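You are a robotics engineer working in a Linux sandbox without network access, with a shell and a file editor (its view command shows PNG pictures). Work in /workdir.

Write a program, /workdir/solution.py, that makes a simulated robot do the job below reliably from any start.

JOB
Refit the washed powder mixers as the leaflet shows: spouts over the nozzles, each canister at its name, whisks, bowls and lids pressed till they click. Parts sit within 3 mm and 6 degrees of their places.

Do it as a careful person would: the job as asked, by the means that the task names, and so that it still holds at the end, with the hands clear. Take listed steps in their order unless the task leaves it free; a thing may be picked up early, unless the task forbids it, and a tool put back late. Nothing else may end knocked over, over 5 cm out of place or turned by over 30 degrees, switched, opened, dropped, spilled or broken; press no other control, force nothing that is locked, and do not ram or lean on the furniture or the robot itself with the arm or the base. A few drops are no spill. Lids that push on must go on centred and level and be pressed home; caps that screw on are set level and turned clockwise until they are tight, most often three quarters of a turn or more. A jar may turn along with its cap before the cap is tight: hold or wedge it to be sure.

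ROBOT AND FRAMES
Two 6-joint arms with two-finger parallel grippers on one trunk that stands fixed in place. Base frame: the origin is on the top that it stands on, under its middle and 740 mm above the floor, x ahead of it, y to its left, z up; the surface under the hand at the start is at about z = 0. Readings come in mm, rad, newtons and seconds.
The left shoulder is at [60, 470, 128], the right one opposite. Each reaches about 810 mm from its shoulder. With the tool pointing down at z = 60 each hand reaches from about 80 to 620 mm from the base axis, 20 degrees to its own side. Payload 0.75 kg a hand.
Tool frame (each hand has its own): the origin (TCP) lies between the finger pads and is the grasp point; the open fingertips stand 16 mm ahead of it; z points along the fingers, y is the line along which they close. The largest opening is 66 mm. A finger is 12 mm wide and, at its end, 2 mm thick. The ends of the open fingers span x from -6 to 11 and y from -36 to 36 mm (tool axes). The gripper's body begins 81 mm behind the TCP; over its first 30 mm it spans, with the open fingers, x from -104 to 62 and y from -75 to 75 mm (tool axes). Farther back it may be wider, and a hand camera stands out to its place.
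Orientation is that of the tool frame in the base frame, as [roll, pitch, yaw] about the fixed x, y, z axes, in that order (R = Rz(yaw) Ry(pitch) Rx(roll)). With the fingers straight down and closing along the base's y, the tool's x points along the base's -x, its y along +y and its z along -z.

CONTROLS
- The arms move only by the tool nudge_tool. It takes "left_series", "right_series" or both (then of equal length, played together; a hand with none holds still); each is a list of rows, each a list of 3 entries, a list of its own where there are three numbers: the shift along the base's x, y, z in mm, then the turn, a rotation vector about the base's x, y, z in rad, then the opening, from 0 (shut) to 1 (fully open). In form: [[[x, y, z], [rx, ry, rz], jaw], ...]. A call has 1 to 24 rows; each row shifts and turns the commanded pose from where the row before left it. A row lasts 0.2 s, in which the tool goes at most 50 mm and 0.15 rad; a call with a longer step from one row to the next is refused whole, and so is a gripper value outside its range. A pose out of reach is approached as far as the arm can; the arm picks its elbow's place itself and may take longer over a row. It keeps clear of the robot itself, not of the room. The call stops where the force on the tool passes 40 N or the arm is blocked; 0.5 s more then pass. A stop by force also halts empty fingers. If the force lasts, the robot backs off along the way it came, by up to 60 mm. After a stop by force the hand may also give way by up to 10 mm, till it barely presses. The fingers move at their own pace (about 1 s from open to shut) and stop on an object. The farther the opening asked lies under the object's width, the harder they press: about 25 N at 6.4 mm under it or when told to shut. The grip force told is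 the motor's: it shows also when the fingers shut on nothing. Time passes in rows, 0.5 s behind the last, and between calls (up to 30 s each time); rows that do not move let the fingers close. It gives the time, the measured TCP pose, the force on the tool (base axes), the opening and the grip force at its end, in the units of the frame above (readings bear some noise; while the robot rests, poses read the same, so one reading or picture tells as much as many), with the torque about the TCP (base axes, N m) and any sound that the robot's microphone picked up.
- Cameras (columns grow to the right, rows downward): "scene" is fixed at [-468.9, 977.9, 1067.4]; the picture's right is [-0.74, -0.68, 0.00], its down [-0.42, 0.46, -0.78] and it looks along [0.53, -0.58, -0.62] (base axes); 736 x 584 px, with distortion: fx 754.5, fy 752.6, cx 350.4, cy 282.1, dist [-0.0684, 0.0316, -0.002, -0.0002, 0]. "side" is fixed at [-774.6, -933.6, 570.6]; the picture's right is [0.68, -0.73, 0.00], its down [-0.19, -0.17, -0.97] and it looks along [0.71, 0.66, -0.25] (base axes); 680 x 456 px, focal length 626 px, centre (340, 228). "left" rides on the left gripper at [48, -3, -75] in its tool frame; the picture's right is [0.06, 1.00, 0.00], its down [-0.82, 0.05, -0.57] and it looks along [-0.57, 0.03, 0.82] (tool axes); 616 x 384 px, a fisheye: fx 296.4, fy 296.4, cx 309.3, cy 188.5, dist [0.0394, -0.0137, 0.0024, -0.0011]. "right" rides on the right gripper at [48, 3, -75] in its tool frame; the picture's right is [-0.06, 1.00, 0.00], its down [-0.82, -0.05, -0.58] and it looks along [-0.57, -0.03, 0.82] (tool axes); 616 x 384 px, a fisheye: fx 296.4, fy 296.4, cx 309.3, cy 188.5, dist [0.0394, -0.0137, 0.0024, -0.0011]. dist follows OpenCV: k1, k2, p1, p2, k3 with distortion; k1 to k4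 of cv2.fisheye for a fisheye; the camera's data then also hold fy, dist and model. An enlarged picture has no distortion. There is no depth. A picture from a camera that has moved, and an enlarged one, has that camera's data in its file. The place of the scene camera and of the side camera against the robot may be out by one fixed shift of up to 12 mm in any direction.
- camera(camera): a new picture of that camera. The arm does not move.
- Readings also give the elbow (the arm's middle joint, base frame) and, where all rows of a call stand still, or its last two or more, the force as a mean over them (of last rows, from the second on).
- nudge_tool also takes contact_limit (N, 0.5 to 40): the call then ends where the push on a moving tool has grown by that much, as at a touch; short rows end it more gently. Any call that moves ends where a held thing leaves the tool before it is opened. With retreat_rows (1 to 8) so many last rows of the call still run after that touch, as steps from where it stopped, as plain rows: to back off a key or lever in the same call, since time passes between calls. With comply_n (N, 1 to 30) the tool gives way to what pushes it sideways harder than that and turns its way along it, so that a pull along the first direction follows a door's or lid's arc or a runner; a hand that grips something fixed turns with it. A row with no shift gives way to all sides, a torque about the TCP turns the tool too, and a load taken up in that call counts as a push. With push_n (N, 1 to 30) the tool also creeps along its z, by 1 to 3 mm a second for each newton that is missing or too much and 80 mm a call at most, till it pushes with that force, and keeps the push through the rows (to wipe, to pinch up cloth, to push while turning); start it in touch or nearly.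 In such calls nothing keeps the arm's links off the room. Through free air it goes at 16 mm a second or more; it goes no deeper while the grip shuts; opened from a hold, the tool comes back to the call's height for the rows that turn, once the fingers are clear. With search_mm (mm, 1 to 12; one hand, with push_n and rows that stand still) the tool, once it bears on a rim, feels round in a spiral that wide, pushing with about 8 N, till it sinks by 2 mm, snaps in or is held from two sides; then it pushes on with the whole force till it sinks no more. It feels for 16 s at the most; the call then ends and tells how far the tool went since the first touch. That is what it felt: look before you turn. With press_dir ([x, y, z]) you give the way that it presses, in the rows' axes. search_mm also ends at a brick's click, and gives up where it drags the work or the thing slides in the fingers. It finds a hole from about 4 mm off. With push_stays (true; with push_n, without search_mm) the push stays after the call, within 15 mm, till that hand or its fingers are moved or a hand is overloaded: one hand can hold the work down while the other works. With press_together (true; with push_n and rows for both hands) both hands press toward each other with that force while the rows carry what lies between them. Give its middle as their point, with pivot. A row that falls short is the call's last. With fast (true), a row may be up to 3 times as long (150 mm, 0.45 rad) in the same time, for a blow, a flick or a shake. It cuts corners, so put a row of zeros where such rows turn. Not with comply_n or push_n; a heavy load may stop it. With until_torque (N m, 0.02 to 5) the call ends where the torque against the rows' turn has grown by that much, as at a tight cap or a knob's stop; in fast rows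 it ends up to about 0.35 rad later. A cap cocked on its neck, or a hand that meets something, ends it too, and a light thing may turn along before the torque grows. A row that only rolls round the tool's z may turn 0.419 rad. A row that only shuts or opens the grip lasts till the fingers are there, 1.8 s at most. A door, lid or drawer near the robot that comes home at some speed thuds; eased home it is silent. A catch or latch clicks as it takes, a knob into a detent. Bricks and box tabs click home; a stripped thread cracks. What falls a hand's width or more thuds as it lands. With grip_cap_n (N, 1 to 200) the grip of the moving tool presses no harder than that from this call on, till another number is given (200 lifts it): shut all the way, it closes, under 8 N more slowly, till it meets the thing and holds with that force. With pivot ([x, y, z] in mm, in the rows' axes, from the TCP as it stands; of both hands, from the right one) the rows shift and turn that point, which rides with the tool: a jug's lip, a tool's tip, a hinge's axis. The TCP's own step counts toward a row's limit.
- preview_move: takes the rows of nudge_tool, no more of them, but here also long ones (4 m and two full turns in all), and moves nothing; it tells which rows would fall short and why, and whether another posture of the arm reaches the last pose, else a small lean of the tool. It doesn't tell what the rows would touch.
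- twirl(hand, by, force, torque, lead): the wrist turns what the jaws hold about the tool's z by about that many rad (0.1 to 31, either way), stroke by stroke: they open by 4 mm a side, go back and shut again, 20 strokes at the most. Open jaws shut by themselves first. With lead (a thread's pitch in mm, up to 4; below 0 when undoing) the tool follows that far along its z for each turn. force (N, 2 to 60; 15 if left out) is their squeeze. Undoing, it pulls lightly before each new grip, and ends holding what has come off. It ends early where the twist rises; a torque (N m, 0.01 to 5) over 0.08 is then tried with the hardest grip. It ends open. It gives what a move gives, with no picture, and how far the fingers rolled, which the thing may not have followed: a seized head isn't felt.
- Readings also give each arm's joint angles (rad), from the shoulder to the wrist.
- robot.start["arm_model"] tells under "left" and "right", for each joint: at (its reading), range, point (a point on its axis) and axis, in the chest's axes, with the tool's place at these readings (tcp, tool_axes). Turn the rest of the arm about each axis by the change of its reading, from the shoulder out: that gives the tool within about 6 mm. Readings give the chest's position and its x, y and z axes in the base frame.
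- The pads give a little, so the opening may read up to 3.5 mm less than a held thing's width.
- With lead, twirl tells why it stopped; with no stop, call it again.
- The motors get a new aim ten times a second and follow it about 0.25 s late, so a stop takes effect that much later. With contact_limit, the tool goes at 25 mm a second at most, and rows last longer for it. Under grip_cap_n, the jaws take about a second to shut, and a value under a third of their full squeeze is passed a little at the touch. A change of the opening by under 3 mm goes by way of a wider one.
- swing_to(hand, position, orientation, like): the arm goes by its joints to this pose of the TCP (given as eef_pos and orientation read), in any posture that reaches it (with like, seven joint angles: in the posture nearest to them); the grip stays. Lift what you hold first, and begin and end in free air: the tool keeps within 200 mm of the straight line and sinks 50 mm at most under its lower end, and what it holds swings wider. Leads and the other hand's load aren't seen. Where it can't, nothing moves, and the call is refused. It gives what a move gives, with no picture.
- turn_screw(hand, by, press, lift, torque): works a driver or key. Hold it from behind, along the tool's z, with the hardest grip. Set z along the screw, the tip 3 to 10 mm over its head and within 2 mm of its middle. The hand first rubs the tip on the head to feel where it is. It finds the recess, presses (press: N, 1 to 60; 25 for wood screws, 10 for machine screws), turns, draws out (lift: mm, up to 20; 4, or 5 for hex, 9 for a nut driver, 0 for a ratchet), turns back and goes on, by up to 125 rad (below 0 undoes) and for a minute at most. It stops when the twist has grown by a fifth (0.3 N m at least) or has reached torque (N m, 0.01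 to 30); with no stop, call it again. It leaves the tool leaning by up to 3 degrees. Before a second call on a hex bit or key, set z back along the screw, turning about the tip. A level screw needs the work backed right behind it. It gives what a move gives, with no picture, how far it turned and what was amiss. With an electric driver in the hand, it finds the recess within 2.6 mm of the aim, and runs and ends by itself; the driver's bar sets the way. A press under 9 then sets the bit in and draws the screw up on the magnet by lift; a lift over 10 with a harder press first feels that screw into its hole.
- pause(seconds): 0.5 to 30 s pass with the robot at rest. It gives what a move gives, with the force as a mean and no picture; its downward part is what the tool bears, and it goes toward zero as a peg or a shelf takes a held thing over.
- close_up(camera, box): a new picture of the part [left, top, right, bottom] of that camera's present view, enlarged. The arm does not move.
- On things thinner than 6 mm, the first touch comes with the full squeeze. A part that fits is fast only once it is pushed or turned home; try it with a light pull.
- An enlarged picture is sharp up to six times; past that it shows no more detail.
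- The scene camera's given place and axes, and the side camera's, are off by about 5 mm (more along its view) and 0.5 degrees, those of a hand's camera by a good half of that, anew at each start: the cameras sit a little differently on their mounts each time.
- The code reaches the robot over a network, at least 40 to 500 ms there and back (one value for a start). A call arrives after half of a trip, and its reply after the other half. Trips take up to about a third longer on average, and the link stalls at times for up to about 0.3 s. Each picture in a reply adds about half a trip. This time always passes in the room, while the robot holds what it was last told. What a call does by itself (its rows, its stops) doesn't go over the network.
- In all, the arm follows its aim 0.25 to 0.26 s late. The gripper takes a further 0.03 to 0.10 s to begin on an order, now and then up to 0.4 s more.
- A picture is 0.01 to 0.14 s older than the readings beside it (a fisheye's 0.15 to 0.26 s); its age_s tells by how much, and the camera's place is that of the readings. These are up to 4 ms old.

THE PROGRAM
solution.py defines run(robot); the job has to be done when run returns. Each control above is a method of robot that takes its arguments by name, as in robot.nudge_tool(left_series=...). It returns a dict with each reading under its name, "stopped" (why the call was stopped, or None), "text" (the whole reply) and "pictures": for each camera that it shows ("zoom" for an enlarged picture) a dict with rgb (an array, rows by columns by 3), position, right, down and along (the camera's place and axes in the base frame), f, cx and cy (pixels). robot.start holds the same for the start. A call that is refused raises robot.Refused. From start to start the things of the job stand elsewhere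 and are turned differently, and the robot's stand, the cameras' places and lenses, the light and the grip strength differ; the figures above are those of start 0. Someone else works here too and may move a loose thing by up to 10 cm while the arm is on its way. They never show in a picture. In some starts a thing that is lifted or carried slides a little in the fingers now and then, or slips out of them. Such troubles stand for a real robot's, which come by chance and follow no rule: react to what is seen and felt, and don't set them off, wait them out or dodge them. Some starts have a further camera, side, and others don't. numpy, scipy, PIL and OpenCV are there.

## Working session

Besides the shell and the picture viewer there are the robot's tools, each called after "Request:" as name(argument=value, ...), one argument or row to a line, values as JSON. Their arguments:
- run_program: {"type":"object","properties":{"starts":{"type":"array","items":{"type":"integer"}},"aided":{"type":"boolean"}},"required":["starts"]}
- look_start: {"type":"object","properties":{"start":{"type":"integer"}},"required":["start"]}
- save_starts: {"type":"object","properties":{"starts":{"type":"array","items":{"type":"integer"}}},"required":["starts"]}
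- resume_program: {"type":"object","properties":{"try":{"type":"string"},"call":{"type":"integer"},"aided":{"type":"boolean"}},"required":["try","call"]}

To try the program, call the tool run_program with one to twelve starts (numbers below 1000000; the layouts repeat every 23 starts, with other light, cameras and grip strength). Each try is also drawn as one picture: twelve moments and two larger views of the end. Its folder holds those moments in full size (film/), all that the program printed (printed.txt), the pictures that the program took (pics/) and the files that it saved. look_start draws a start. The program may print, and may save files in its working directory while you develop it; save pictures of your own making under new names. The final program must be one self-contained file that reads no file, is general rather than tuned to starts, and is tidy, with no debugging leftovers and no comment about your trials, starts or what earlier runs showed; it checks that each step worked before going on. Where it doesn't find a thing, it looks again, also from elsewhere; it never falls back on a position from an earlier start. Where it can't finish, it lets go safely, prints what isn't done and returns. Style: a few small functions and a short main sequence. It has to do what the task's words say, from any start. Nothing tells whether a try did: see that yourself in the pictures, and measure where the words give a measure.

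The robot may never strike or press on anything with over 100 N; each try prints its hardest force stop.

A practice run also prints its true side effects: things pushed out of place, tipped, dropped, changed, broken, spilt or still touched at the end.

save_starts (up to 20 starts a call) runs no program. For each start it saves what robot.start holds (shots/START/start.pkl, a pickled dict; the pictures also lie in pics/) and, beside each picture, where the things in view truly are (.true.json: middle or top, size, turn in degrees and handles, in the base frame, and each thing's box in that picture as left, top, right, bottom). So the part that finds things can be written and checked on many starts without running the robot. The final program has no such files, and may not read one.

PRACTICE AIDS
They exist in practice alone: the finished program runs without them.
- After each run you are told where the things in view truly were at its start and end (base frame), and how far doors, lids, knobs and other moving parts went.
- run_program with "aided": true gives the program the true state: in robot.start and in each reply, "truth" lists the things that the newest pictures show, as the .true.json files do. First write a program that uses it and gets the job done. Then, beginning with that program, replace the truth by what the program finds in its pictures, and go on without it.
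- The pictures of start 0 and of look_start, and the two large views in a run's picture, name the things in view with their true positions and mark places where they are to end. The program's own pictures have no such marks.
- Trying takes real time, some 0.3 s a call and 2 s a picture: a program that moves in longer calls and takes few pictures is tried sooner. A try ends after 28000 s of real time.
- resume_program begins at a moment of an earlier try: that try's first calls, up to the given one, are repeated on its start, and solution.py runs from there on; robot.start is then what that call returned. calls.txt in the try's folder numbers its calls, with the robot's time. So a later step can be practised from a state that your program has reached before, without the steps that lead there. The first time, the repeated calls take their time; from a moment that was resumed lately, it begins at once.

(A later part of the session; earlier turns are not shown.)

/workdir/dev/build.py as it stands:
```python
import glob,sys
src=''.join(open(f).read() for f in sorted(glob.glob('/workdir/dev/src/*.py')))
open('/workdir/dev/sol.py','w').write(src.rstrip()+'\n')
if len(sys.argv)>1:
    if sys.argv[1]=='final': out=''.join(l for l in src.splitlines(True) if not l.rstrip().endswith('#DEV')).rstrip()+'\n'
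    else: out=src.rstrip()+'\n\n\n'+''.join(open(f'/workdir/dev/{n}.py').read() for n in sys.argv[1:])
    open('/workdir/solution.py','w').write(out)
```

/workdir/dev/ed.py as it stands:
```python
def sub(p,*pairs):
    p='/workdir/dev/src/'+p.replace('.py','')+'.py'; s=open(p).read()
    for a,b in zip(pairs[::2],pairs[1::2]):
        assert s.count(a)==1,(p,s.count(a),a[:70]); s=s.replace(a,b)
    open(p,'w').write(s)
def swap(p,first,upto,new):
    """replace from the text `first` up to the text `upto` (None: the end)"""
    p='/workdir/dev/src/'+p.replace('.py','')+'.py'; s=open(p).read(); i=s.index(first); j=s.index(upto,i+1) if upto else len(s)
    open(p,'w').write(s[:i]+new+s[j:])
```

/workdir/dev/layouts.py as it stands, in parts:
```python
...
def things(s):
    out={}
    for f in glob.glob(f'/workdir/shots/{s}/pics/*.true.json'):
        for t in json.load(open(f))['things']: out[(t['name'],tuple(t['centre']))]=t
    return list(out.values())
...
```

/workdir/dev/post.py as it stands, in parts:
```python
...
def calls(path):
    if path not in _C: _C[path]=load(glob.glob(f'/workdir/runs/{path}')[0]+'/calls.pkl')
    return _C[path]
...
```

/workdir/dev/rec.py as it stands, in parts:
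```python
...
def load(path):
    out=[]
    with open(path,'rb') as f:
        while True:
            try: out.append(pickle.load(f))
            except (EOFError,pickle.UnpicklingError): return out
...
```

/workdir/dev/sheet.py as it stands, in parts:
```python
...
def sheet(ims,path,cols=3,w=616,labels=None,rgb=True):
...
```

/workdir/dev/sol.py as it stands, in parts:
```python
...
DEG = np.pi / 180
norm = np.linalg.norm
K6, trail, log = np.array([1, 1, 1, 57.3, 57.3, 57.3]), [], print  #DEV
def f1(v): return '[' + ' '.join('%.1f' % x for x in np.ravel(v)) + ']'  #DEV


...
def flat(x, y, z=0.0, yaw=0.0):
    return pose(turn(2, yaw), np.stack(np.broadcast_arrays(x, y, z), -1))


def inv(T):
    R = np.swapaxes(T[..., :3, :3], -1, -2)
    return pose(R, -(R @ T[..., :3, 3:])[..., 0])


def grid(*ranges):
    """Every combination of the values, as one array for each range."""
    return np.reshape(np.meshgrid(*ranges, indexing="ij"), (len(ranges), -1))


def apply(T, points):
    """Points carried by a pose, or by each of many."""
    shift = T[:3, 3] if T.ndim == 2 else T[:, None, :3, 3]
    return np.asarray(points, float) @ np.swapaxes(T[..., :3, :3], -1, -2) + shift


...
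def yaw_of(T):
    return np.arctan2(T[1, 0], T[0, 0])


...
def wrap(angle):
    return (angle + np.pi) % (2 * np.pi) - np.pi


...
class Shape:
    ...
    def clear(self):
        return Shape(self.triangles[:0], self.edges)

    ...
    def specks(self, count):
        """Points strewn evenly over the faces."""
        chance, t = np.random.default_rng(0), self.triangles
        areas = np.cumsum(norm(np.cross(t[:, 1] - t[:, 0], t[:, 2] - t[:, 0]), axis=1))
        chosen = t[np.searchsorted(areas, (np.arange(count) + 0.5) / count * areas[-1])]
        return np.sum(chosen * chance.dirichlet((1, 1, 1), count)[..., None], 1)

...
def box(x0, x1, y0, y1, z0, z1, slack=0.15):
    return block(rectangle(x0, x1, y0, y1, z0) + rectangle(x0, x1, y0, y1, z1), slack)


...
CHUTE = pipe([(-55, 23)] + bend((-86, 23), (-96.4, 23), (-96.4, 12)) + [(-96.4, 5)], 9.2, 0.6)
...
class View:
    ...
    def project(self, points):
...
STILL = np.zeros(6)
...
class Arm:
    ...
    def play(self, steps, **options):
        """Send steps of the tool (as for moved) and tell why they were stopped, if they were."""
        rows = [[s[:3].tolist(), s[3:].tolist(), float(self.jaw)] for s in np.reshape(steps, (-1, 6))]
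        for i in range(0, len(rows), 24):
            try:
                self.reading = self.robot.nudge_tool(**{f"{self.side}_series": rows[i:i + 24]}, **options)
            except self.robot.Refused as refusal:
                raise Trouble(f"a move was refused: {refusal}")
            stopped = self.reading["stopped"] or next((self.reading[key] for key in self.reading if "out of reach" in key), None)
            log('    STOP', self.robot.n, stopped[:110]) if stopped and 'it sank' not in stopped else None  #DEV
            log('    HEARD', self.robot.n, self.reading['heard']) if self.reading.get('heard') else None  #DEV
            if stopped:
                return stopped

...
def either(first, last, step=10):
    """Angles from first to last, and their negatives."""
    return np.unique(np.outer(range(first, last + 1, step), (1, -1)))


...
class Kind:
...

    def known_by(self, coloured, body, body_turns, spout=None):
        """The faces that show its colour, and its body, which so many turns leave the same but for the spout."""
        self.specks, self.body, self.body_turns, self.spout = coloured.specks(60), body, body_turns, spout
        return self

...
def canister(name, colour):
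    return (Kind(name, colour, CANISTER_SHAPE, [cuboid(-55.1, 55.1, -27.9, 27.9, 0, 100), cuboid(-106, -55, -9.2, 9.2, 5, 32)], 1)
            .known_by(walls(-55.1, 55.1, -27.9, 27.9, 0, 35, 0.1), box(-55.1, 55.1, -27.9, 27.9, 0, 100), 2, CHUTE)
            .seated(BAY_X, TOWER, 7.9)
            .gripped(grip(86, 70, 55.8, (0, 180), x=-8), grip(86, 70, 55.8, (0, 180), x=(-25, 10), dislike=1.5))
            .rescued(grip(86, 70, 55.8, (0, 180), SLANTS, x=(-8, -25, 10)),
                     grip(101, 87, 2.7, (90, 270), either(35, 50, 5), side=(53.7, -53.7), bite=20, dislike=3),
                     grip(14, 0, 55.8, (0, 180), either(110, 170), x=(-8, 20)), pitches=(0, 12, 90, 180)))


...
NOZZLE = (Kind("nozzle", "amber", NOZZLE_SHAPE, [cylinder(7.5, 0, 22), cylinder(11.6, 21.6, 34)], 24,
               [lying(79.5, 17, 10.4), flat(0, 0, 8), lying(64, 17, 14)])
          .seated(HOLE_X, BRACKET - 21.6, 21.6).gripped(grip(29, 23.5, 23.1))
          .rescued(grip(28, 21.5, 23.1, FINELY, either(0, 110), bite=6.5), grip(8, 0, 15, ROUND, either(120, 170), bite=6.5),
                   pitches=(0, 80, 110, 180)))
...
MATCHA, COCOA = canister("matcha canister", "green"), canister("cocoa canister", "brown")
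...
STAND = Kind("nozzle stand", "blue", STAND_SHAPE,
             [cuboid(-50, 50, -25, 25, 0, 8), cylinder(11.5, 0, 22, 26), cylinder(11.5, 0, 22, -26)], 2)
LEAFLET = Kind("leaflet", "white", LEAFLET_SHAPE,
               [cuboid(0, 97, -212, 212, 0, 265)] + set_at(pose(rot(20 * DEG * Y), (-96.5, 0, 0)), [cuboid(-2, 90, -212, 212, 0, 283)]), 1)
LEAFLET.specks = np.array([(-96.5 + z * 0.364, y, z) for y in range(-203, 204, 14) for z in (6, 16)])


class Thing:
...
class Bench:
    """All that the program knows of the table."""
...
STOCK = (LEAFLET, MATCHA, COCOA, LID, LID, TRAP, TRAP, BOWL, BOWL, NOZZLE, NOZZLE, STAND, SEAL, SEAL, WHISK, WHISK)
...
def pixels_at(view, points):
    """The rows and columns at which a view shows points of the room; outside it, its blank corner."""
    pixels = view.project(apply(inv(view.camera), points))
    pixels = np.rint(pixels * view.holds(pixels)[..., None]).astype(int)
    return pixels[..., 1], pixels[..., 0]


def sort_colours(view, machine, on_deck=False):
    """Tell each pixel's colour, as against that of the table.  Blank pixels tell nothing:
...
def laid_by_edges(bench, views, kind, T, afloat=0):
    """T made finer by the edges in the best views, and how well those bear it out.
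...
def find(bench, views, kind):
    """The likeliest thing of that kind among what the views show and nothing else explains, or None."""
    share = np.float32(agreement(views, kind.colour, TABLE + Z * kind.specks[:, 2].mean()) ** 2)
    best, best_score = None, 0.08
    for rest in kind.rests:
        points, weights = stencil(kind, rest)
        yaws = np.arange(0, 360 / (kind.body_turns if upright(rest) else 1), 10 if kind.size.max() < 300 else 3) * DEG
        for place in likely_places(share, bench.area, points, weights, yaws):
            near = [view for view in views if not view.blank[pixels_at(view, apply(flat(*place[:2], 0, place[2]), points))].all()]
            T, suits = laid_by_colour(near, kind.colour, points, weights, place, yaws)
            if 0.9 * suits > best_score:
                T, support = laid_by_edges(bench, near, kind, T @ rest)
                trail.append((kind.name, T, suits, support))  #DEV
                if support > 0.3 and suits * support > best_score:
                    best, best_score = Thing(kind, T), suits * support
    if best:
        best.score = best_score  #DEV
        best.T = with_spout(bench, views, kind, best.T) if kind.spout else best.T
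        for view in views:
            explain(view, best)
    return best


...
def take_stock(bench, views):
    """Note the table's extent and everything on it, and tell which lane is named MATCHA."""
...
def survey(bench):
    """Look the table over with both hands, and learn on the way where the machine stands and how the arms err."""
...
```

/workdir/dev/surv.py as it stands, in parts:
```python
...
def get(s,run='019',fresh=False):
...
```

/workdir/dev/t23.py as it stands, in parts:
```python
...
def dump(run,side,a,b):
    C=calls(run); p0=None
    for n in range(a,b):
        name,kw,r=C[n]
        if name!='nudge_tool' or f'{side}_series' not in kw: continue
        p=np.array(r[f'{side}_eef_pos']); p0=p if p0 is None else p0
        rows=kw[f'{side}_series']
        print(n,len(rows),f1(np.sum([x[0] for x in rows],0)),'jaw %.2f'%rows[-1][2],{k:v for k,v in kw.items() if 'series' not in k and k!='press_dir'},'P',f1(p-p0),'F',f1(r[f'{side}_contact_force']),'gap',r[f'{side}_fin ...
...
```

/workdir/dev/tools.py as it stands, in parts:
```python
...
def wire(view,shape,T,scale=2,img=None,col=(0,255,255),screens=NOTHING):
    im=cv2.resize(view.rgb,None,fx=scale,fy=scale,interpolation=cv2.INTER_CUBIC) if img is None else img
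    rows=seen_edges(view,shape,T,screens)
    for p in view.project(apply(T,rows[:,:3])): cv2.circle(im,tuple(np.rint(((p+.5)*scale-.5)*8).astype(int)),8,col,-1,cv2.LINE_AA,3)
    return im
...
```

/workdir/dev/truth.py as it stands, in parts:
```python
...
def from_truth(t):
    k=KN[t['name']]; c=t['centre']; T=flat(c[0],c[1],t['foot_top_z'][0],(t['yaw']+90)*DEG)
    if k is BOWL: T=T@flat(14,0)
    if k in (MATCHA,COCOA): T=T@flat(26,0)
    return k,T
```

```bash
cd /workdir; cat dev/src/g_room.py; python3 - <<'E'
import sys; sys.path.insert(0,'dev')
from tools import *; from rec import load
C=load('runs/028_start111/calls.pkl')
for n in range(398,404):
    name,kw,r=C[n]; print(n,name,{k:(len(v) if 'series' in k else v) for k,v in kw.items()},r.get('time'),r.get('right_eef_pos'),r.get('right_orientation'),r.get('right_finger_gap'),r.get('right_contact_force'),r.get('heard'),r.get('stopped'))
print(np.array([np.r_[a,b,c] for a,b,c in C[400][1]['right_series']]))
E
```

```text
# ------------------------------------------------------ obstacles and paths

def cuboid(x0, x1, y0, y1, z0, z1):
    return flat((x0 + x1) / 2, (y0 + y1) / 2, (z0 + z1) / 2), np.array([x1 - x0, y1 - y0, z1 - z0]) / 2, False


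def cylinder(radius, z0, z1, x=0.0, y=0.0):
    return flat(x, y, (z0 + z1) / 2), np.array([radius, radius, (z1 - z0) / 2]), True


def set_at(T, solids):
    return [(T @ S, half, is_round) for S, half, is_round in solids]


MACHINE_SOLIDS = ([cuboid(-34.3, 39.6, -99.2, 99.2, 0, DECK), cuboid(39.6, 165.2, -99.2, 99.2, 0, TOWER),
                   cuboid(-67.8, -34.3, -79.6, 79.6, BRACKET - 4, BRACKET), cuboid(-36.5, 168, -117.4, 117.4, 0, 3.1)]
                  + [solid for y in LANES for solid in (cuboid(42, 162, y - 32.6, y + 32.6, 100, 148),
                                                        cylinder(14.8, 40, 65, y=y), cylinder(3, 40, 76, y=y))])
TABLE_TOP = cuboid(-2000, 2000, -2000, 2000, -400, 0)
ROBOT_SOLIDS = ([cylinder(50, 0, 90), cylinder(70, 380, 600, -181)] + set_at(pose(rot(-20 * DEG * Y), (10, 0, 60)), [cylinder(22, 0, 450)])
                + [cylinder(radius, 0, top, 60, y) for y in (470, -470) for radius, top in ((132, 20), (115, 80), (62, 170))])


def clearances(balls, solids):
    """How far each ball (x, y, z, radius) stays from the solids, as far as that is under 50 mm."""
    x, y, z, radius = np.array(balls.reshape(-1, 4).T, np.float32, order="C")
    gaps, reach = np.full(len(x), 50.0), 50 + radius
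    for T, half, is_round in solids:
        (cx, cy, cz), (ex, ey, ez) = np.float32([T[:3, 3], np.abs(T[:3, :3]) @ half])
        near = np.flatnonzero(np.maximum(np.maximum(np.abs(x - cx) - ex, np.abs(y - cy) - ey), z - (cz + ez)) < reach)
        local = np.abs(T[:3, :3].T @ [x[near] - cx, y[near] - cy, z[near] - cz])
        if is_round:
            local[0], local[1] = np.hypot(local[0], local[1]), 0
        beyond = local - half[:, None]
        gap = norm(np.maximum(beyond, 0), axis=0) + np.minimum(beyond.max(0), 0) - radius[near]
        gaps[near] = np.minimum(gaps[near], gap)
    return gaps.reshape(balls.shape[:-1])


def hand_balls(gap):
    """Balls that cover the hand, in the tool's axes."""
    half = []
    for z in (15.9, 9, 1, -8, -18):
        u = (15.9 - z) / 67
        half += [(x, y, z, 4 * u) for x in np.linspace(-1.2 - 24 * u, 9 + 13 * u, 3) for y in (7 * u, 1.6 + 30 * u)]
    half += [(x, y, z, 12) for z, xs, ys in ((-33, (-11, 10), (14, 17)), (-50, (-17, 0, 19), (15, 25)), (-68, (-15, 15), (25,)))
             for x in xs for y in ys]
    half = np.array(half) + [0, gap / 2, 0, 0]
    body = [(x, y, -96, 17) for x in (-12, 14) for y in (-60, -36, -12, 12, 36, 60)]
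    body += [(x, y, -87, 7) for x in (-20, 0, 20) for y in (-69, 69)]
    body += [(50, 0, -78, 17), (34, 0, -86, 14), (-48, 0, -116, 22), (-80, 8, -116, 33), (-80, -8, -116, 33),
             (0, 0, -125, 40), (0, 0, -160, 42), (0, 0, -200, 48)]
    return np.vstack([half, half * [1, -1, 1, 1], body])


def arm_clearance(arm, q, balls, solids):
    """The least clearance of the forearm and of the balls that ride on the tool, for each row of true joint angles."""
    T, points, _ = linkage(q, arm.shoulder)
    share = np.linspace(0.15, 0.8, 5)[:, None]
    centres = np.concatenate([apply(T, balls[:, :3]), points[:, 2:3] * share + points[:, 3:4] * (1 - share)], 1)
    radii = np.broadcast_to(np.r_[balls[:, 3], [36] * 5][:, None], centres.shape[:2] + (1,))
    return clearances(np.concatenate([centres, radii], -1), solids + [TABLE_TOP]).min(1)


def joint_room(arm, q):
    """How far true joint angles stay from the joints' limits, a straight elbow and a straight wrist."""
    low, high = np.clip(arm.limits.T + arm.errors[:6] + [[0.06], [-0.06]], -2.9, 2.9)
    low[2], low[4] = CROOK + max(0, arm.errors[2]) + 0.3, 0.25
    return np.minimum(q - low, high - q).min(-1)


def hand_pose(point, heading, tilt, roll=0.0):
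    """The tool leaning toward the heading; with no roll its camera rides behind it."""
    return pose(turn(2, heading) @ turn(1, np.pi - tilt) @ turn(2, roll), point)


def backed(T, up, back):
    """A tool pose (or many) raised by up and drawn back along its own axis."""
    return pose(T[..., :3, :3], T[..., :3, 3] + np.multiply.outer(up, Z) - np.expand_dims(back, -1) * T[..., :3, 2])


def home(arm):
    return hand_pose(arm.shoulder + [250, 0, 190], 0, 0.1)


def carried_balls(arm):
    balls = hand_balls(max(arm.jaw * FULL_GAP, arm.read("finger_gap")))
    if arm.load:
        points = arm.load.kind.shape.edges[:, :3]
        points = apply(arm.load.in_hand, points[::len(points) // 60])
        balls = np.vstack([balls, np.c_[points, np.full(len(points), 2)]])
    return balls


def between(a, b):
    return np.linspace(a, b, 2 + int(norm((b - a) * LEVERS) / 14))


def spills(arm):
    return arm.load is not None and arm.load.kind in (MATCHA, COCOA)


def stepping_stones(arm, ends):
    """Joint angles to choose a way from: its two ends, places over them, and many more round the straight way."""
    chance = np.random.default_rng(0)
    over = [backed(T, *grid((0, 25, 60, 110, 170), (0, 30, 70)))[1:] for T in linkage(ends, arm.shoulder)[0]]
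    q = ends[0] + chance.uniform(-0.1, 1.1, (1200, 1)) * (ends[1] - ends[0])
    q += chance.normal([0, -0.3, 0, 0, 0, 0], [0.35, 0.3, 0.4, 0.25, 0.35, 0.2], q.shape) * chance.uniform(0.2, 1.2, (len(q), 1))
    if spills(arm):
        T, points, _ = linkage(q, arm.shoulder)
        R = rot(1.8 * np.cross(T[:, :3, :3] @ arm.load.in_hand[:3, 2], unit(T[:, :3, :3] @ arm.load.in_hand[:3, 2] + Z))) @ T[:, :3, :3]
        q = joint_angles(pose(R, points[:, 3] + HAND * R[..., 2]), arm.shoulder)
    return np.vstack([ends, joint_angles(np.vstack(over), arm.shoulder), q])


class Way:
    """A way for a hand and its load from one set of true joint angles to another."""

    def __init__(self, arm, ends, solids):
        self.arm, self.ends, self.solids, self.balls = arm, ends, solids, carried_balls(arm)
        self.end_gaps, self.end_room = arm_clearance(arm, ends, self.balls, solids), joint_room(arm, ends).min()

    def tolls(self, q):
        """1 in the open, more near things and the joints' limits, and inf where the arm must not be."""
        gaps, room = arm_clearance(self.arm, q, self.balls, self.solids), joint_room(self.arm, q)
        least = np.minimum(10, np.min(self.end_gaps - 1.5 + 0.03 * norm((q[:, None] - self.ends) * LEVERS, axis=2), 1))
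        tolls = 1 + (np.maximum(0, 35 - gaps) / 10) ** 2 + (np.maximum(0, 0.25 - room) / 0.1) ** 2
        if spills(self.arm):
            tolls += ((1 - (linkage(q, self.arm.shoulder)[0] @ self.arm.load.in_hand)[:, 2, 2]) / 0.025) ** 2
        return np.where((gaps > least) & (room > min(0.04, self.end_room - 0.01)), tolls, np.inf)

    def costs(self, starts, goals):
        """What it costs to go straight by the joints from each start to its goal."""
        legs = [between(a, b) for a, b in zip(starts, goals)]
        tolls = np.split(self.tolls(np.vstack(legs)), np.cumsum([len(leg) for leg in legs[:-1]], dtype=int))
        return np.array([toll.mean() for toll in tolls]) * (norm((goals - starts) * LEVERS, axis=1) + 1)

    def cheapest(self, stones, costs):
        """The cheapest chain of stones from the first to the second; the costs are guesses till they are checked."""
        checked = np.zeros(costs.shape, bool)
        for _ in range(200):
            totals, before = dijkstra(costs, indices=0, return_predecessors=True)
            if np.isinf(totals[1]):
                break
            chain = [1]
            while chain[0]:
                chain.insert(0, before[chain[0]])
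            legs = [(a, b) for a, b in zip(chain, chain[1:]) if not checked[a, b]]
            if not legs:
                return stones[chain]
            a, b = np.transpose(legs)
            costs[a, b] = costs[b, a] = self.costs(stones[a], stones[b])
            checked[a, b] = checked[b, a] = True
        raise Trouble("no clear way for the hand")

    def find(self):
        """The corners of the way."""
        if self.costs(self.ends[:1], self.ends[1:])[0] < 1.3 * norm((self.ends[1] - self.ends[0]) * LEVERS) + 60:
            return self.ends
        stones = stepping_stones(self.arm, self.ends)
        tolls = self.tolls(stones)
        keep = np.union1d([0, 1], np.flatnonzero(np.isfinite(tolls))[:350])
        stones, tolls = stones[keep], np.minimum(tolls[keep], 30)
        lengths = norm((stones[:, None] - stones) * LEVERS, axis=2) + 1
        near = lengths <= np.sort(lengths, 1)[:, :20].max(1)
        corners = self.cheapest(stones, np.where(near | near.T, lengths * (tolls[:, None] + tolls) / 2 + 15, np.inf))
        corners = np.vstack([corners[0], corners[-1], corners[1:-1]])
        return self.cheapest(corners, norm((corners[:, None] - corners) * LEVERS, axis=2) + 1)


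def travel(arm, T, solids):
    """Take the hand and its load to T; where the arm falls short, go on by a new way."""
    for _ in range(3):
        way = Way(arm, np.array([arm.true_joints(), joint_angles(T, arm.shoulder)]), solids)
        corners = way.find()
        path = np.vstack([between(a, b)[1:] for a, b in zip(corners, corners[1:])])
        pace = (0.8 if arm.load else 1.0) / np.minimum(way.tolls(path), 9) ** 0.25
        log('  way', len(corners), 'gap %.0f room %.2f' % (arm_clearance(arm, path, way.balls, solids).min(), joint_room(arm, path).min())) if pace.min() < 0.5 else None  #DEV
        stopped = arm.follow([arm.joints_for(U) for U in linkage(path, arm.shoulder)[0]], pace)
        if not stopped:
            return
        if "short by" not in stopped:
            break
    raise Trouble(f"the hand was stopped on its way: {stopped}")


398 nudge_tool {'right_series': 13} 969.5 [174.9, 147.5, 105.7] [3.126, -0.513, 0.935] 55.2 [0.5, 9.7, -2.0] None None
399 close_up {'camera': 'right', 'box': [98, 0, 482, 384]} None None None None None None None
400 nudge_tool {'right_series': 23} 973.6 [309.0, -25.4, 372.1] [-3.107, -0.594, 0.455] 14.1 [2.2, 4.0, 3.6] None stopped in row 15 (right hand): the held thing left the tool; the commanded pose is now the measured one
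401 nudge_tool {'right_series': 2} 974.8 [308.2, -27.0, 371.6] [-3.112, -0.587, 0.455] 0.0 [-0.5, -2.9, -2.1] thud None
402 nudge_tool {'right_series': 2, 'grip_cap_n': 200} 976.7 [309.2, -25.8, 370.9] [-3.113, -0.592, 0.459] 65.9 [1.2, 2.5, 2.3] None None
403 nudge_tool {'right_series': 24} 982.2 [236.6, -23.4, 297.9] [-3.116, 0.297, -2.473] 65.9 [2.8, 7.8, 4.4] None None
[[  2.15  -1.19   6.1    0.    -0.    -0.     0.  ]
 [  6.32  -4.    18.24   0.01  -0.    -0.01   0.  ]
 [ 10.1   -8.1   30.19   0.01  -0.    -0.02   0.  ]
 [  9.49  -9.86  29.86   0.01  -0.    -0.02   0.  ]
 [  8.8  -11.59  29.44   0.01  -0.    -0.02   0.  ]
 [  8.03 -13.27  28.93   0.01  -0.    -0.02   0.  ]
 [ 15.79 -18.31  22.11   0.01  -0.    -0.05   0.  ]
 [ 14.89 -19.89  21.42   0.01  -0.    -0.05   0.  ]
 [ 13.61 -21.3   20.88   0.01  -0.    -0.05   0.  ]
 [ 12.08 -22.36  20.06   0.01  -0.    -0.05   0.  ]
 [ 10.55 -23.43  19.32   0.01  -0.    -0.05   0.  ]
 [ 13.81 -20.13   9.08  -0.     0.01  -0.07   0.  ]
 [ 18.54 -14.87  -3.47  -0.01   0.01  -0.1    0.  ]
 [ 17.49 -15.6   -3.15  -0.01   0.01  -0.1    0.  ]
 [ 16.93  -6.31 -13.03  -0.01   0.01  -0.1    0.  ]
 [ 16.94   5.92 -27.51  -0.     0.01  -0.09   0.  ]
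 [ 16.33   4.11 -28.2   -0.     0.01  -0.09   0.  ]
 [ 11.69  -0.08 -18.42  -0.01   0.    -0.04   0.  ]
 [  5.45  -0.94  -7.94  -0.01   0.    -0.01   0.  ]
 [  2.54  -0.5   -3.76  -0.     0.    -0.01   0.  ]
 [  1.01  -0.21  -1.51  -0.     0.    -0.     0.  ]
 [  0.38  -0.08  -0.57  -0.     0.    -0.     0.  ]
 [  0.     0.     0.     0.     0.     0.     0.  ]]
```

```bash
cd /workdir; export OMP_NUM_THREADS=1 OPENBLAS_NUM_THREADS=1; cat dev/surv.py; for f in runs/02[2-8]_start*/log.txt; do s=$(echo $f | sed 's/.*start\([0-9]*\).*/\1/'); l=$(grep -m1 STOCK $f); [ -n "$l" ] && echo "L$((s%23)) s$s $(echo $l | cut -d' ' -f2-5) n$(echo $l | grep -o '\[' | wc -l) $(echo $l | grep -o 'mat\[[^]]*\][0-9]*' | sed 's/.*\]/m/') $(echo $l | grep -o 'coc\[[^]]*\][0-9]*' | sed 's/.*\]/c/')"; done | sort -V | uniq | awk '{printf "%s | ", $0; if (NR%2==0) print ""}' | sed 's/lea\[//g'
```

```text
"""replay the logged surveys -> dev/surv_N.pkl (bench, views)"""
from tools import *; from rec import *
import sol,glob,os
def get(s,run='019',fresh=False):
    p=f'/workdir/dev/cache/{run}_{s}.pkl'
    if os.path.exists(p) and not fresh:
        b,V=pickle.load(open(p,'rb')); b.lost={}
        for v in V: sort_colours(v,b.gauge.machine)
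        return b,V
    R=Replay(glob.glob(f'/workdir/runs/{run}_start{s}')[0],strict=True); b=Bench(R); old=sol.log; sol.log=lambda *a:None
    views=survey(b); sol.log=old
    for a in b.arms: a.robot=None; a.reading={k:v for k,v in a.reading.items() if k!='pictures'}
    os.makedirs('/workdir/dev/cache',exist_ok=True); pickle.dump((b,views),open(p,'wb')); return b,views
ST=[1,2,3,4,7,8,10,11,13,16,19,22]
if __name__=='__main__':
    for s in ST: b,v=get(s,fresh=True); print(s,f1(b.gauge.machine[:3,3]),end='; ')
    b,v=get(3); sheet([x.rgb for x in v[3:7]+v[10:14]],'pics/a.png',cols=2,w=616)
L0 s92 666.2 390.8 0.0 0.0]75 n16 m40 c24 | L0 s115 665.7 391.6 -0.2 0.1]78 n16 m36 c23 | 
L1 s24 690.8 275.8 0.3 0.1]71 n16 m38 c19 | L1 s47 690.8 276.2 -0.2 0.2]70 n16 m38 c19 | 
L1 s93 690.1 275.6 0.3 0.1]74 n16 m43 c21 | L2 s25 627.5 408.1 -3.4 -1.9]52 n16 m39 c8 | 
L2 s94 625.3 408.8 0.0 -1.2]50 n16 m41 c9 | L3 s49 647.2 289.3 -0.1 -0.6]55 n16 m33 c15 | 
L3 s72 647.6 280.1 0.7 -0.3]42 n16 m36 c12 | L3 s95 647.3 277.4 0.9 -0.4]40 n16 m35 c9 | 
L3 s95 647.4 279.7 0.7 -0.3]42 n15 m35  | L4 s27 627.5 394.9 -1.0 1.0]64 n16 m35 c19 | 
L4 s96 627.7 396.3 -3.9 1.2]68 n16 m37 c17 | L4 s96 628.2 394.9 -3.9 1.2]64 n16 m39 c16 | 
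L5 s28 687.1 333.8 -2.0 -0.4]60 n16 m34 c14 | L5 s97 681.3 336.2 0.3 0.1]77 n16 m37 c14 | 
L5 s97 681.9 335.5 0.3 0.1]77 n16 m39 c15 | L6 s29 680.8 414.3 -1.6 -2.0]60 n16 m33 c12 | 
L6 s52 679.0 408.7 1.6 -1.5]60 n16 m33 c19 | L6 s98 679.3 410.6 1.5 -1.4]64 n16 m32 c17 | 
L7 s99 638.4 344.9 -0.1 0.4]35 n16 m33 c19 | L8 s31 664.0 341.0 -0.0 -1.2]74 n16 m32 c20 | 
L8 s54 664.7 340.7 0.3 -1.3]76 n16 m32 c14 | L8 s100 664.0 341.3 -0.0 -1.1]72 n16 m34 c21 | 
L9 s55 684.1 331.2 0.2 2.8]75 n16 m38 c18 | L9 s101 684.5 331.7 0.3 2.8]77 n16 m44 c16 | 
L9 s101 685.3 330.5 0.3 2.7]77 n16 m42 c16 | L10 s102 631.7 293.7 -0.3 -0.4]76 n16 m42 c22 | 
L11 s103 674.3 327.5 0.3 0.8]60 n16 m36 c21 | L11 s103 674.4 328.2 0.3 0.8]63 n16 m37 c20 | 
L12 s58 689.3 352.4 0.1 -0.4]48 n16 m37 c25 | L12 s104 692.0 396.7 -5.0 -0.1]53 n16 m31 c20 | 
L13 s59 632.3 318.6 -0.4 -3.2]76 n16 m38 c20 | L13 s105 632.6 316.8 -0.4 -3.4]77 n16 m35 c18 | 
L14 s37 633.3 368.1 -1.8 1.3]73 n16 m41 c20 | L14 s60 632.1 370.4 -0.5 1.0]72 n16 m35 c16 | 
L14 s106 631.8 370.1 -0.5 1.0]70 n16 m37 c20 | L15 s107 615.9 247.3 -0.2 -0.9]53 n16 m36 c22 | 
L16 s39 691.2 387.0 0.1 -0.7]64 n16 m33 c21 | L16 s62 693.1 391.8 -1.4 -0.3]66 n16 m37 c21 | 
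L16 s108 691.8 388.5 0.7 -0.6]67 n16 m39 c18 | L17 s109 624.4 260.0 -0.5 -3.3]63 n16 m19 c15 | 
L18 s110 667.9 273.9 -0.4 1.1]71 n16 m33 c20 | L19 s42 686.1 345.0 0.0 -0.2]69 n16 m37 c20 | 
L19 s65 685.6 344.6 0.0 -0.2]72 n16 m39 c20 | L19 s111 685.9 345.4 0.0 -0.2]74 n16 m38 c18 | 
L20 s112 634.5 386.1 -4.5 -0.8]62 n16 m19 c19 | L21 s44 631.1 343.4 -0.5 -0.0]49 n16 m20 c20 | 
L21 s67 634.1 387.6 -3.6 -0.9]58 n16 m10 c19 | L21 s113 630.5 317.5 0.0 0.2]35 n15  c23 | 
L22 s45 629.6 377.8 0.8 0.1]58 n16 m37 c22 | L22 s68 628.0 397.3 5.5 0.6]50 n16 m34 c21 | 
L22 s114 632.5 411.6 -3.1 -0.8]55 n16 m36 c19 | 
```

```bash
cd /workdir; export OMP_NUM_THREADS=1 OPENBLAS_NUM_THREADS=1; rm -f pics/a.png; cat > dev/t39.py <<'E'
from surv import *; from truth import from_truth; from layouts import things
run,s=sys.argv[1],int(sys.argv[2]); b,V=get(s,run)
TR=[(*from_truth(t),t) for t in things(s%23)]; ims=[]
idx=list(map(int,sys.argv[3].split(',')))
for i in idx:
    v=V[i]; im=(255*(v.rgb/255.)**.7).astype(np.uint8)
    for k,T,t in TR:
        if k in (LEAFLET,MATCHA,COCOA): im=wire(v,k.shape,inv(v.camera)@T,1,im,(255,0,255))
    ims.append(im)
sheet(ims,'pics/a.png',cols=3,w=510,labels=idx)
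E
python3 dev/t39.py 028 113 0,5,6,11,12,13
```

```text
(no output)
```

View /workdir/pics/a.png

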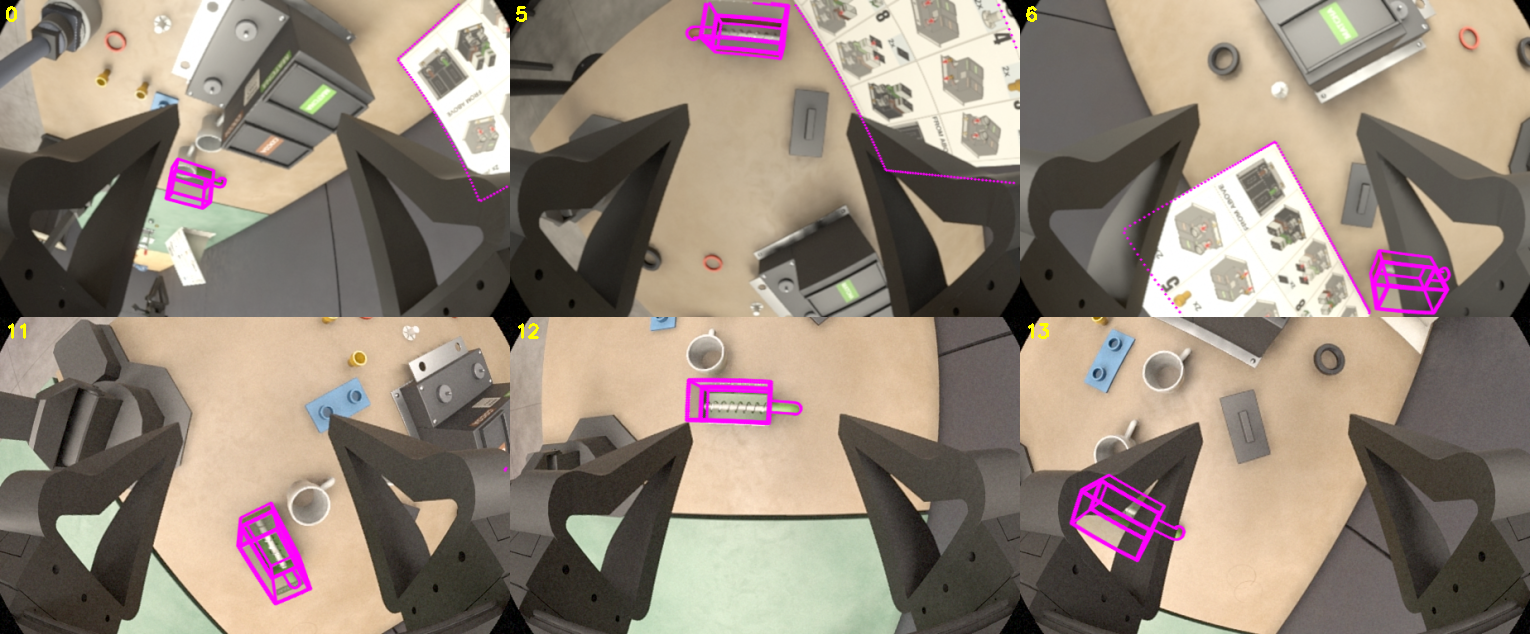

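```bash
cd /workdir; export OMP_NUM_THREADS=1 OPENBLAS_NUM_THREADS=1; rm -f pics/a.png; cat > dev/t40.py <<'E'
from surv import *; from truth import from_truth; from layouts import things
ims=[];lab=[]
for a in sys.argv[1:]:
    run,s,k=a.split(':'); s=int(s); b,V=get(s,run); k=(MATCHA,COCOA)[k=='c']
    T=[T for kk,T in map(from_truth,things(s%23)) if kk is k][0]
    V=sorted(V,key=lambda v:-np.mean(~v.blank[pixels_at(v,apply(T,k.specks))])/norm(v.camera[:3,3]-T[:3,3]))[:2]
    for v in V:
        c=v.project(apply(inv(v.camera),apply(T,(-15,0,40)))).astype(int); x0,y0=np.clip(c-75,0,v.size-150)
        im=(255*(v.rgb/255.)**.7).astype(np.uint8); m=im//2; m[v.colours[k.colour]]=(255,0,255); m[v.colours['table']]=(0,60,160)
        ims+=[im[y0:y0+150,x0:x0+150],m[y0:y0+150,x0:x0+150]]; lab+=[a[4:],'']
sheet(ims,'pics/a.png',cols=8,w=190,labels=lab)
E
python3 dev/t40.py 028:113:m 025:67:m 026:95:c 026:94:c 028:109:m 028:112:c
```

```text
Traceback (most recent call last):
  File "/workdir/dev/t40.py", line 4, in <module>
    run,s,k=a.split(':'); s=int(s); b,V=get(s,run); k=(MATCHA,COCOA)[k=='c']
                                        ~~~^^^^^^^
  File "/workdir/dev/surv.py", line 11, in get
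    views=survey(b); sol.log=old
  File "/workdir/dev/sol.py", line 1495, in survey
    views.append(arm.look())
                 ~~~~~~~~^^
  File "/workdir/dev/sol.py", line 597, in look
    view = View(self.robot.camera(camera=self.side)["pictures"][self.side])
                ~~~~~~~~~~~~~~~~~^^^^^^^^^^^^^^^^^^
  File "/workdir/dev/rec.py", line 26, in call
    if s.strict: raise End(f'diverged at {s.n}: {name} vs {s.calls[s.n][0]}')
                 ^^^^^^^^^^^^^^^^^^^^^^^^^^^^^^^^^^^^^^^^^^^^^^^^^^^^^^^^^^^^
rec.End: diverged at 16: camera vs nudge_tool
```

View /workdir/pics/a.png

```text
The path /workdir/pics/a.png does not exist. Please provide a valid path.
```

```bash
cd /workdir; export OMP_NUM_THREADS=1 OPENBLAS_NUM_THREADS=1; df -h . | tail -1; du -sh runs dev/cache; cat > dev/surv.py <<'E'
"""replay the logged surveys -> dev/cache (bench, views)"""
from tools import *; from rec import *
import sol,glob,os
class Loose:
    """moves jump to the reading before the next picture"""
    Refused=ValueError
    def __init__(s,path):
        s.calls=[]
        with open(path+'/calls.pkl','rb') as f:
            for _ in range(45):
                try: s.calls.append(pickle.load(f))
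                except EOFError: break
        s.start=s.calls[0][2]; s.n=0
    def __getattr__(s,name):
        def call(**kw):
            if name=='nudge_tool':
                while s.n+1<len(s.calls) and s.calls[s.n+1][0]==name: s.n+=1
                return {k:v for k,v in s.calls[s.n][2].items() if 'out of reach' not in k}|{'stopped':None}
            s.n+=1
            while s.calls[s.n][0]!=name: s.n+=1
            return s.calls[s.n][2]
        return call
def get(s,run='019',fresh=False):
    p=f'/workdir/dev/cache/{run}_{s}.pk2'
    if not os.path.exists(p) or fresh:
        b=Bench(Loose(glob.glob(f'/workdir/runs/{run}_start{s}')[0])); old=sol.log,sol.travel; sol.log=lambda *a:None
        sol.travel=lambda arm,T,solids:arm.play([STILL]); b.clear_for=lambda a:None
        V=survey(b); sol.log,sol.travel=old; del b.clear_for; b.gauge.sights=[]
        for a in b.arms: a.robot=None; a.reading={k:v for k,v in a.reading.items() if k!='pictures'}; a.lens.tones=None
        for v in V: v.tones=v.colours=v.blank=None
        pickle.dump((b,V),open(p,'wb'))
    b,V=pickle.load(open(p,'rb'))
    for v in V: v.tones=cv2.GaussianBlur(v.rgb.astype(np.float32),(0,0),0.8)+12; sort_colours(v,b.gauge.machine)
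    return b,V
ST=[1,2,3,4,7,8,10,11,13,16,19,22]
ALL=[(p.split('/')[-1][:3],int(p.split('start')[-1])) for r in ('019','022','025','026','028') for p in sorted(glob.glob(f'/workdir/runs/{r}_start*'))]
if __name__=='__main__':
    for run,s in ALL[int(sys.argv[1])::2]:
        try: b,v=get(s,run); print(run,s,f1(b.gauge.machine[:2,3]),end='; ',flush=True)
        except Exception as e: print(run,s,repr(e)[:40],end='; ')
E
rm dev/cache/*.pkl; python3 dev/surv.py 0 > /tmp/s0.txt 2>&1 & python3 dev/surv.py 1 > /tmp/s1.txt 2>&1; wait; cat /tmp/s0.txt /tmp/s1.txt | tr ';' '\n' | grep -v '\[' | head; ls dev/cache | wc -l;  python3 dev/t40.py 028:113:m 025:67:m 026:95:c 026:94:c 028:109:m 028:112:c
```

```text
/dev/vda        252G   17G   65G  21% /
15G	runs
743M	dev/cache
 
60
```

View /workdir/pics/a.png

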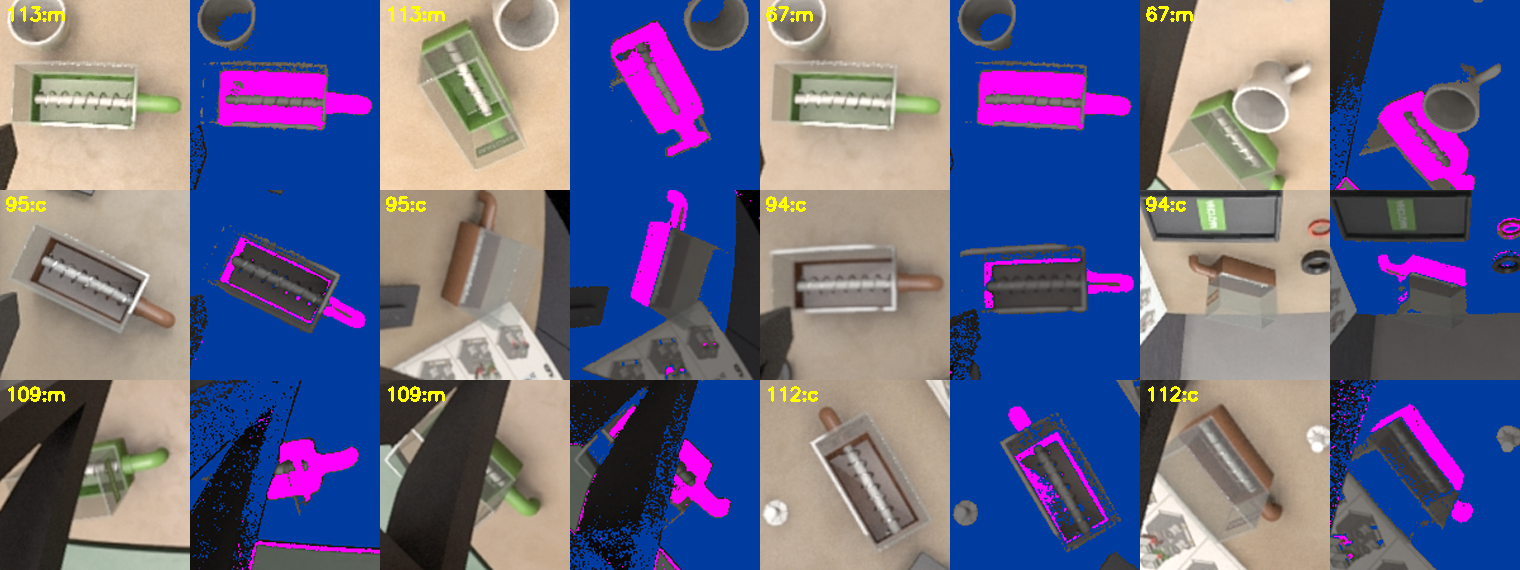

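```bash
cd /workdir; export OMP_NUM_THREADS=1 OPENBLAS_NUM_THREADS=1; cat > dev/t7.py <<'E'
"""detector check: t7.py all|RUN:S,... [kinds] [v]"""
from surv import *; from truth import from_truth; from layouts import things
import time,sol
V_=len(sys.argv)>3; f0=sol.find; sol.log=lambda *a:None
if len(sys.argv)>2 and sys.argv[2]!='-': sol.STOCK=sol.STOCK[:int(sys.argv[2])]
def check(b,V,s):
    t0=time.process_time(); TR=[(*from_truth(t),t) for t in things(s%23)]; out=[]
    def fnd(b,V,k):
        trail.clear(); th=f0(b,V,k)
        def err(T):
            c=[(norm(apply(T,(0,0,17))-t['centre']) if k is NOZZLE else norm((T-U)[:2,3]),U,t) for kk,U,t in TR if kk is k]
            if not c: return 0,0
            d,U,t=min(c,key=lambda x:x[0]); a=wrap((yaw_of(T)-yaw_of(U)-(np.pi/2 if k is STAND else 0))*k.turns)/k.turns/DEG if k.turns<3 else np.arccos(min(1,T[2,2]))/DEG-t['tilt']
            return d,a
        if V_: print(k.name,*['(%.0f,%.0f,%.0f e%.0f/%.0f sh%.2f su%.2f)'%(*T[:3,3],*err(T),sh,su) for n,T,sh,su in trail])
        if th is None: out.append(k.name[:4]+':NONE!!'); return
        d,a=err(th.T); out.append('%s%.0f'%(k.name[:2],th.score*100)+('(%.0f/%.0f)!!'%(d,a) if d>(25 if k is LEAFLET else 13) or abs(a)>5 else '')+('y%.0f'%th.T[1,3] if k is LEAFLET else '')); return th
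    sol.find=fnd
    try: take_stock(b,V)
    except Trouble as e: out.append(str(e))
    sol.find=f0
    print('L%d'%(s%23),s,' '.join(out),flush=True)
if __name__=='__main__':
    a=sys.argv[1]
    for run,s in ALL[int(a[3])::2] if a[:3]=='all' else [(x.split(':')[0],int(x.split(':')[1])) for x in a.split(',')]: check(*get(s,run),s)
E
python3 dev/t7.py 028:113,025:67,026:95,026:94,028:109,028:112 3 v
```

```text
leaflet (630,317,0 e78/0 sh0.65 su0.54) (438,394,-0 e191/-180 sh0.59 su0.54) (558,515,0 e140/150 sh0.44 su0.50)
matcha canister (345,-384,-0 e15/-163 sh0.33 su0.28) (388,-383,-0 e46/-14 sh0.32 su0.28) (393,-405,-7 e60/-169 sh0.31 su0.20) (672,-526,5 e364/94 sh0.21 su0.18)
cocoa canister (433,510,-2 e2/180 sh0.39 su0.57)
L21 113 le35(78/0)!!y317 matc:NONE!! co23
leaflet (634,388,-4 e9/-1 sh0.72 su0.80)
matcha canister (345,-370,1 e2/-161 sh0.29 su0.35) (385,-406,-0 e55/-73 sh0.28 su0.22) (669,-544,1 e369/-89 sh0.19 su0.22) (655,-550,-1 e360/44 sh0.22 su0.12) (620,-530,4 e320/-78 sh0.15 su0.18)
cocoa canister (433,512,-2 e1/-180 sh0.33 su0.57) (405,533,-0 e35/161 sh0.22 su0.23)
L21 67 le58y388 ma10(8/16)!! co19
leaflet (647,280,1 e0/0 sh0.76 su0.55) (468,268,-0 e0/0 sh0.55 su0.00) (472,193,-0 e0/0 sh0.48 su0.00)
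matcha canister (302,-460,-2 e1/-180 sh0.55 su0.64)
cocoa canister (439,375,-0 e7/162 sh0.22 su0.29) (410,402,-1 e39/170 sh0.21 su0.30) (478,395,-0 e38/89 sh0.20 su0.27) (368,472,-0 e118/127 sh0.15 su0.16) (335,437,-0 e120/26 sh0.11 su0.15)
L3 95 le42y280 ma35 coco:NONE!!
leaflet (625,409,0 e0/0 sh0.73 su0.68) (433,437,-0 e0/0 sh0.57 su0.57)
matcha canister (288,-399,-2 e4/-0 sh0.61 su0.66)
cocoa canister (376,429,1 e28/1 sh0.25 su0.37) (347,435,2 e13/-151 sh0.25 su0.38) (428,375,-1 e103/-12 sh0.18 su0.19) (464,423,-3 e113/17 sh0.15 su0.26)
L2 94 le50y409 ma41 co9(10/25)!!
leaflet (624,260,-1 e0/0 sh0.90 su0.70)
matcha canister (285,-562,1 e50/-25 sh0.33 su0.12) (226,-551,-1 e11/180 sh0.31 su0.60) (655,-617,-1 e424/-63 sh0.25 su0.16)
cocoa canister (162,297,-2 e9/-180 sh0.27 su0.58) (153,259,1 e40/93 sh0.17 su0.25)
L17 109 le63y260 ma19 co15
leaflet (634,386,-5 e0/0 sh0.74 su0.84)
matcha canister (373,-385,-2 e9/-7 sh0.40 su0.47) (355,-403,-4 e32/7 sh0.36 su0.36) (420,-386,-5 e49/98 sh0.23 su0.23) (322,-463,-3 e100/31 sh0.21 su0.20) (648,-534,3 e318/164 sh0.26 su0.16)
cocoa canister (418,420,-1 e9/180 sh0.35 su0.54) (444,393,2 e46/91 sh0.22 su0.29) (362,410,-1 e48/178 sh0.21 su0.26)
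L20 112 le62y386 ma19 co19
```

```bash
cd /workdir; export OMP_NUM_THREADS=1 OPENBLAS_NUM_THREADS=1; cat > /tmp/e3.py <<'E'
from ed import *
sub('i_kinds','''    def known_by(self, coloured, body, body_turns, spout=None):
        """The faces that show its colour, and its body, which so many turns leave the same but for the spout."""
        self.specks, self.body, self.body_turns, self.spout = coloured.specks(60), body, body_turns, spout
''','''    def known_by(self, coloured, body, body_turns, spout=None, jogs=np.eye(4)[None]):
        """The faces that show its colour; its body, which so many turns leave the same but for the spout;
        and the steps by which its colour alone may misplace it."""
        self.specks, self.body, self.body_turns, self.spout, self.jogs = coloured.specks(60), body, body_turns, spout, jogs
''','''box(-55.1, 55.1, -27.9, 27.9, 0, 100), 2, CHUTE)
''','''box(-55.1, 55.1, -27.9, 27.9, 0, 100), 2, CHUTE,
                      flat(*grid((0, 18, -18), 0, 0, either(0, 36, 12) * DEG)))
''','''for z in (6, 16)])
''','''for z in (6, 16)])
LEAFLET.jogs = flat(0, either(0, 120, 20))
''')
sub('l_find','''                T, support = laid_by_edges(bench, near, kind, T @ rest)
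''','''                T, support = max((laid_by_edges(bench, near, kind, U) for U in T @ kind.jogs @ rest), key=lambda pair: pair[1])
                T, support = laid_by_edges(bench, near, kind, T) if len(kind.jogs) > 1 else (T, support)
''')
E
PYTHONPATH=$PYTHONPATH:dev python3 /tmp/e3.py; python3 dev/build.py; grep -n "^def flat" -A5 dev/sol.py;  grep -n "^def grid" -A4 dev/sol.py; time python3 dev/t7.py 028:113,025:67,026:95,026:94,028:109,028:112 3 v
```

```text
53:def flat(x, y, z=0.0, yaw=0.0):
54-    return pose(turn(2, yaw), np.stack(np.broadcast_arrays(x, y, z), -1))
55-
56-
57-def inv(T):
58-    R = np.swapaxes(T[..., :3, :3], -1, -2)
62:def grid(*ranges):
63-    """Every combination of the values, as one array for each range."""
64-    return np.reshape(np.meshgrid(*ranges, indexing="ij"), (len(ranges), -1))
65-
66-
leaflet (632,393,-3 e4/-0 sh0.65 su0.80) (437,504,0 e221/-180 sh0.59 su0.57)
matcha canister (346,-371,-4 e4/180 sh0.33 su0.57) (350,-372,-4 e7/-0 sh0.32 su0.56) (397,-398,-9 e60/180 sh0.31 su0.27)
cocoa canister (434,510,-2 e2/180 sh0.39 su0.57)
L21 113 le52y393 ma19 co23
leaflet (632,396,-2 e3/-0 sh0.72 su0.80)
matcha canister (345,-370,-2 e1/180 sh0.29 su0.57) (373,-404,3 e46/-85 sh0.28 su0.25) (667,-562,-7 e376/-87 sh0.19 su0.25) (646,-551,-10 e353/3 sh0.22 su0.28)
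cocoa canister (433,512,-3 e1/-180 sh0.33 su0.57) (433,512,-2 e1/180 sh0.22 su0.57)
L21 67 le58y396 ma16 co19
leaflet (648,292,1 e0/0 sh0.76 su0.69)
matcha canister (302,-459,-2 e1/-180 sh0.55 su0.64)
cocoa canister (441,382,-1 e1/180 sh0.22 su0.57) (441,382,-1 e1/178 sh0.21 su0.51) (477,395,0 e38/89 sh0.20 su0.26) (374,467,2 e109/106 sh0.15 su0.21)
L3 95 le52y292 ma35 co13
leaflet (626,419,1 e0/0 sh0.73 su0.82)
matcha canister (289,-399,-3 e4/-0 sh0.61 su0.67)
cocoa canister (356,447,-2 e2/-0 sh0.25 su0.63) (356,447,-3 e3/-180 sh0.25 su0.61) (435,370,-5 e111/2 sh0.18 su0.21)
L2 94 le60y419 ma41 co15
leaflet (626,263,-3 e0/0 sh0.90 su0.71)
matcha canister (269,-559,-4 e33/-13 sh0.33 su0.19) (227,-552,-1 e10/-180 sh0.31 su0.60) (649,-620,2 e418/-102 sh0.25 su0.30)
cocoa canister (162,297,-3 e9/-180 sh0.27 su0.58) (153,259,1 e40/93 sh0.17 su0.25)
L17 109 le64y263 ma18 co15
leaflet (633,389,-2 e0/0 sh0.74 su0.83)
matcha canister (374,-381,-4 e5/-0 sh0.40 su0.64) (373,-381,-4 e6/-0 sh0.36 su0.63)
cocoa canister (418,420,-2 e9/180 sh0.35 su0.54) (441,389,5 e47/88 sh0.22 su0.35) (365,407,-3 e46/-180 sh0.21 su0.27)
L20 112 le61y389 ma26 co19
real	2m9.906s
user	2m9.317s
sys	0m0.465s
```

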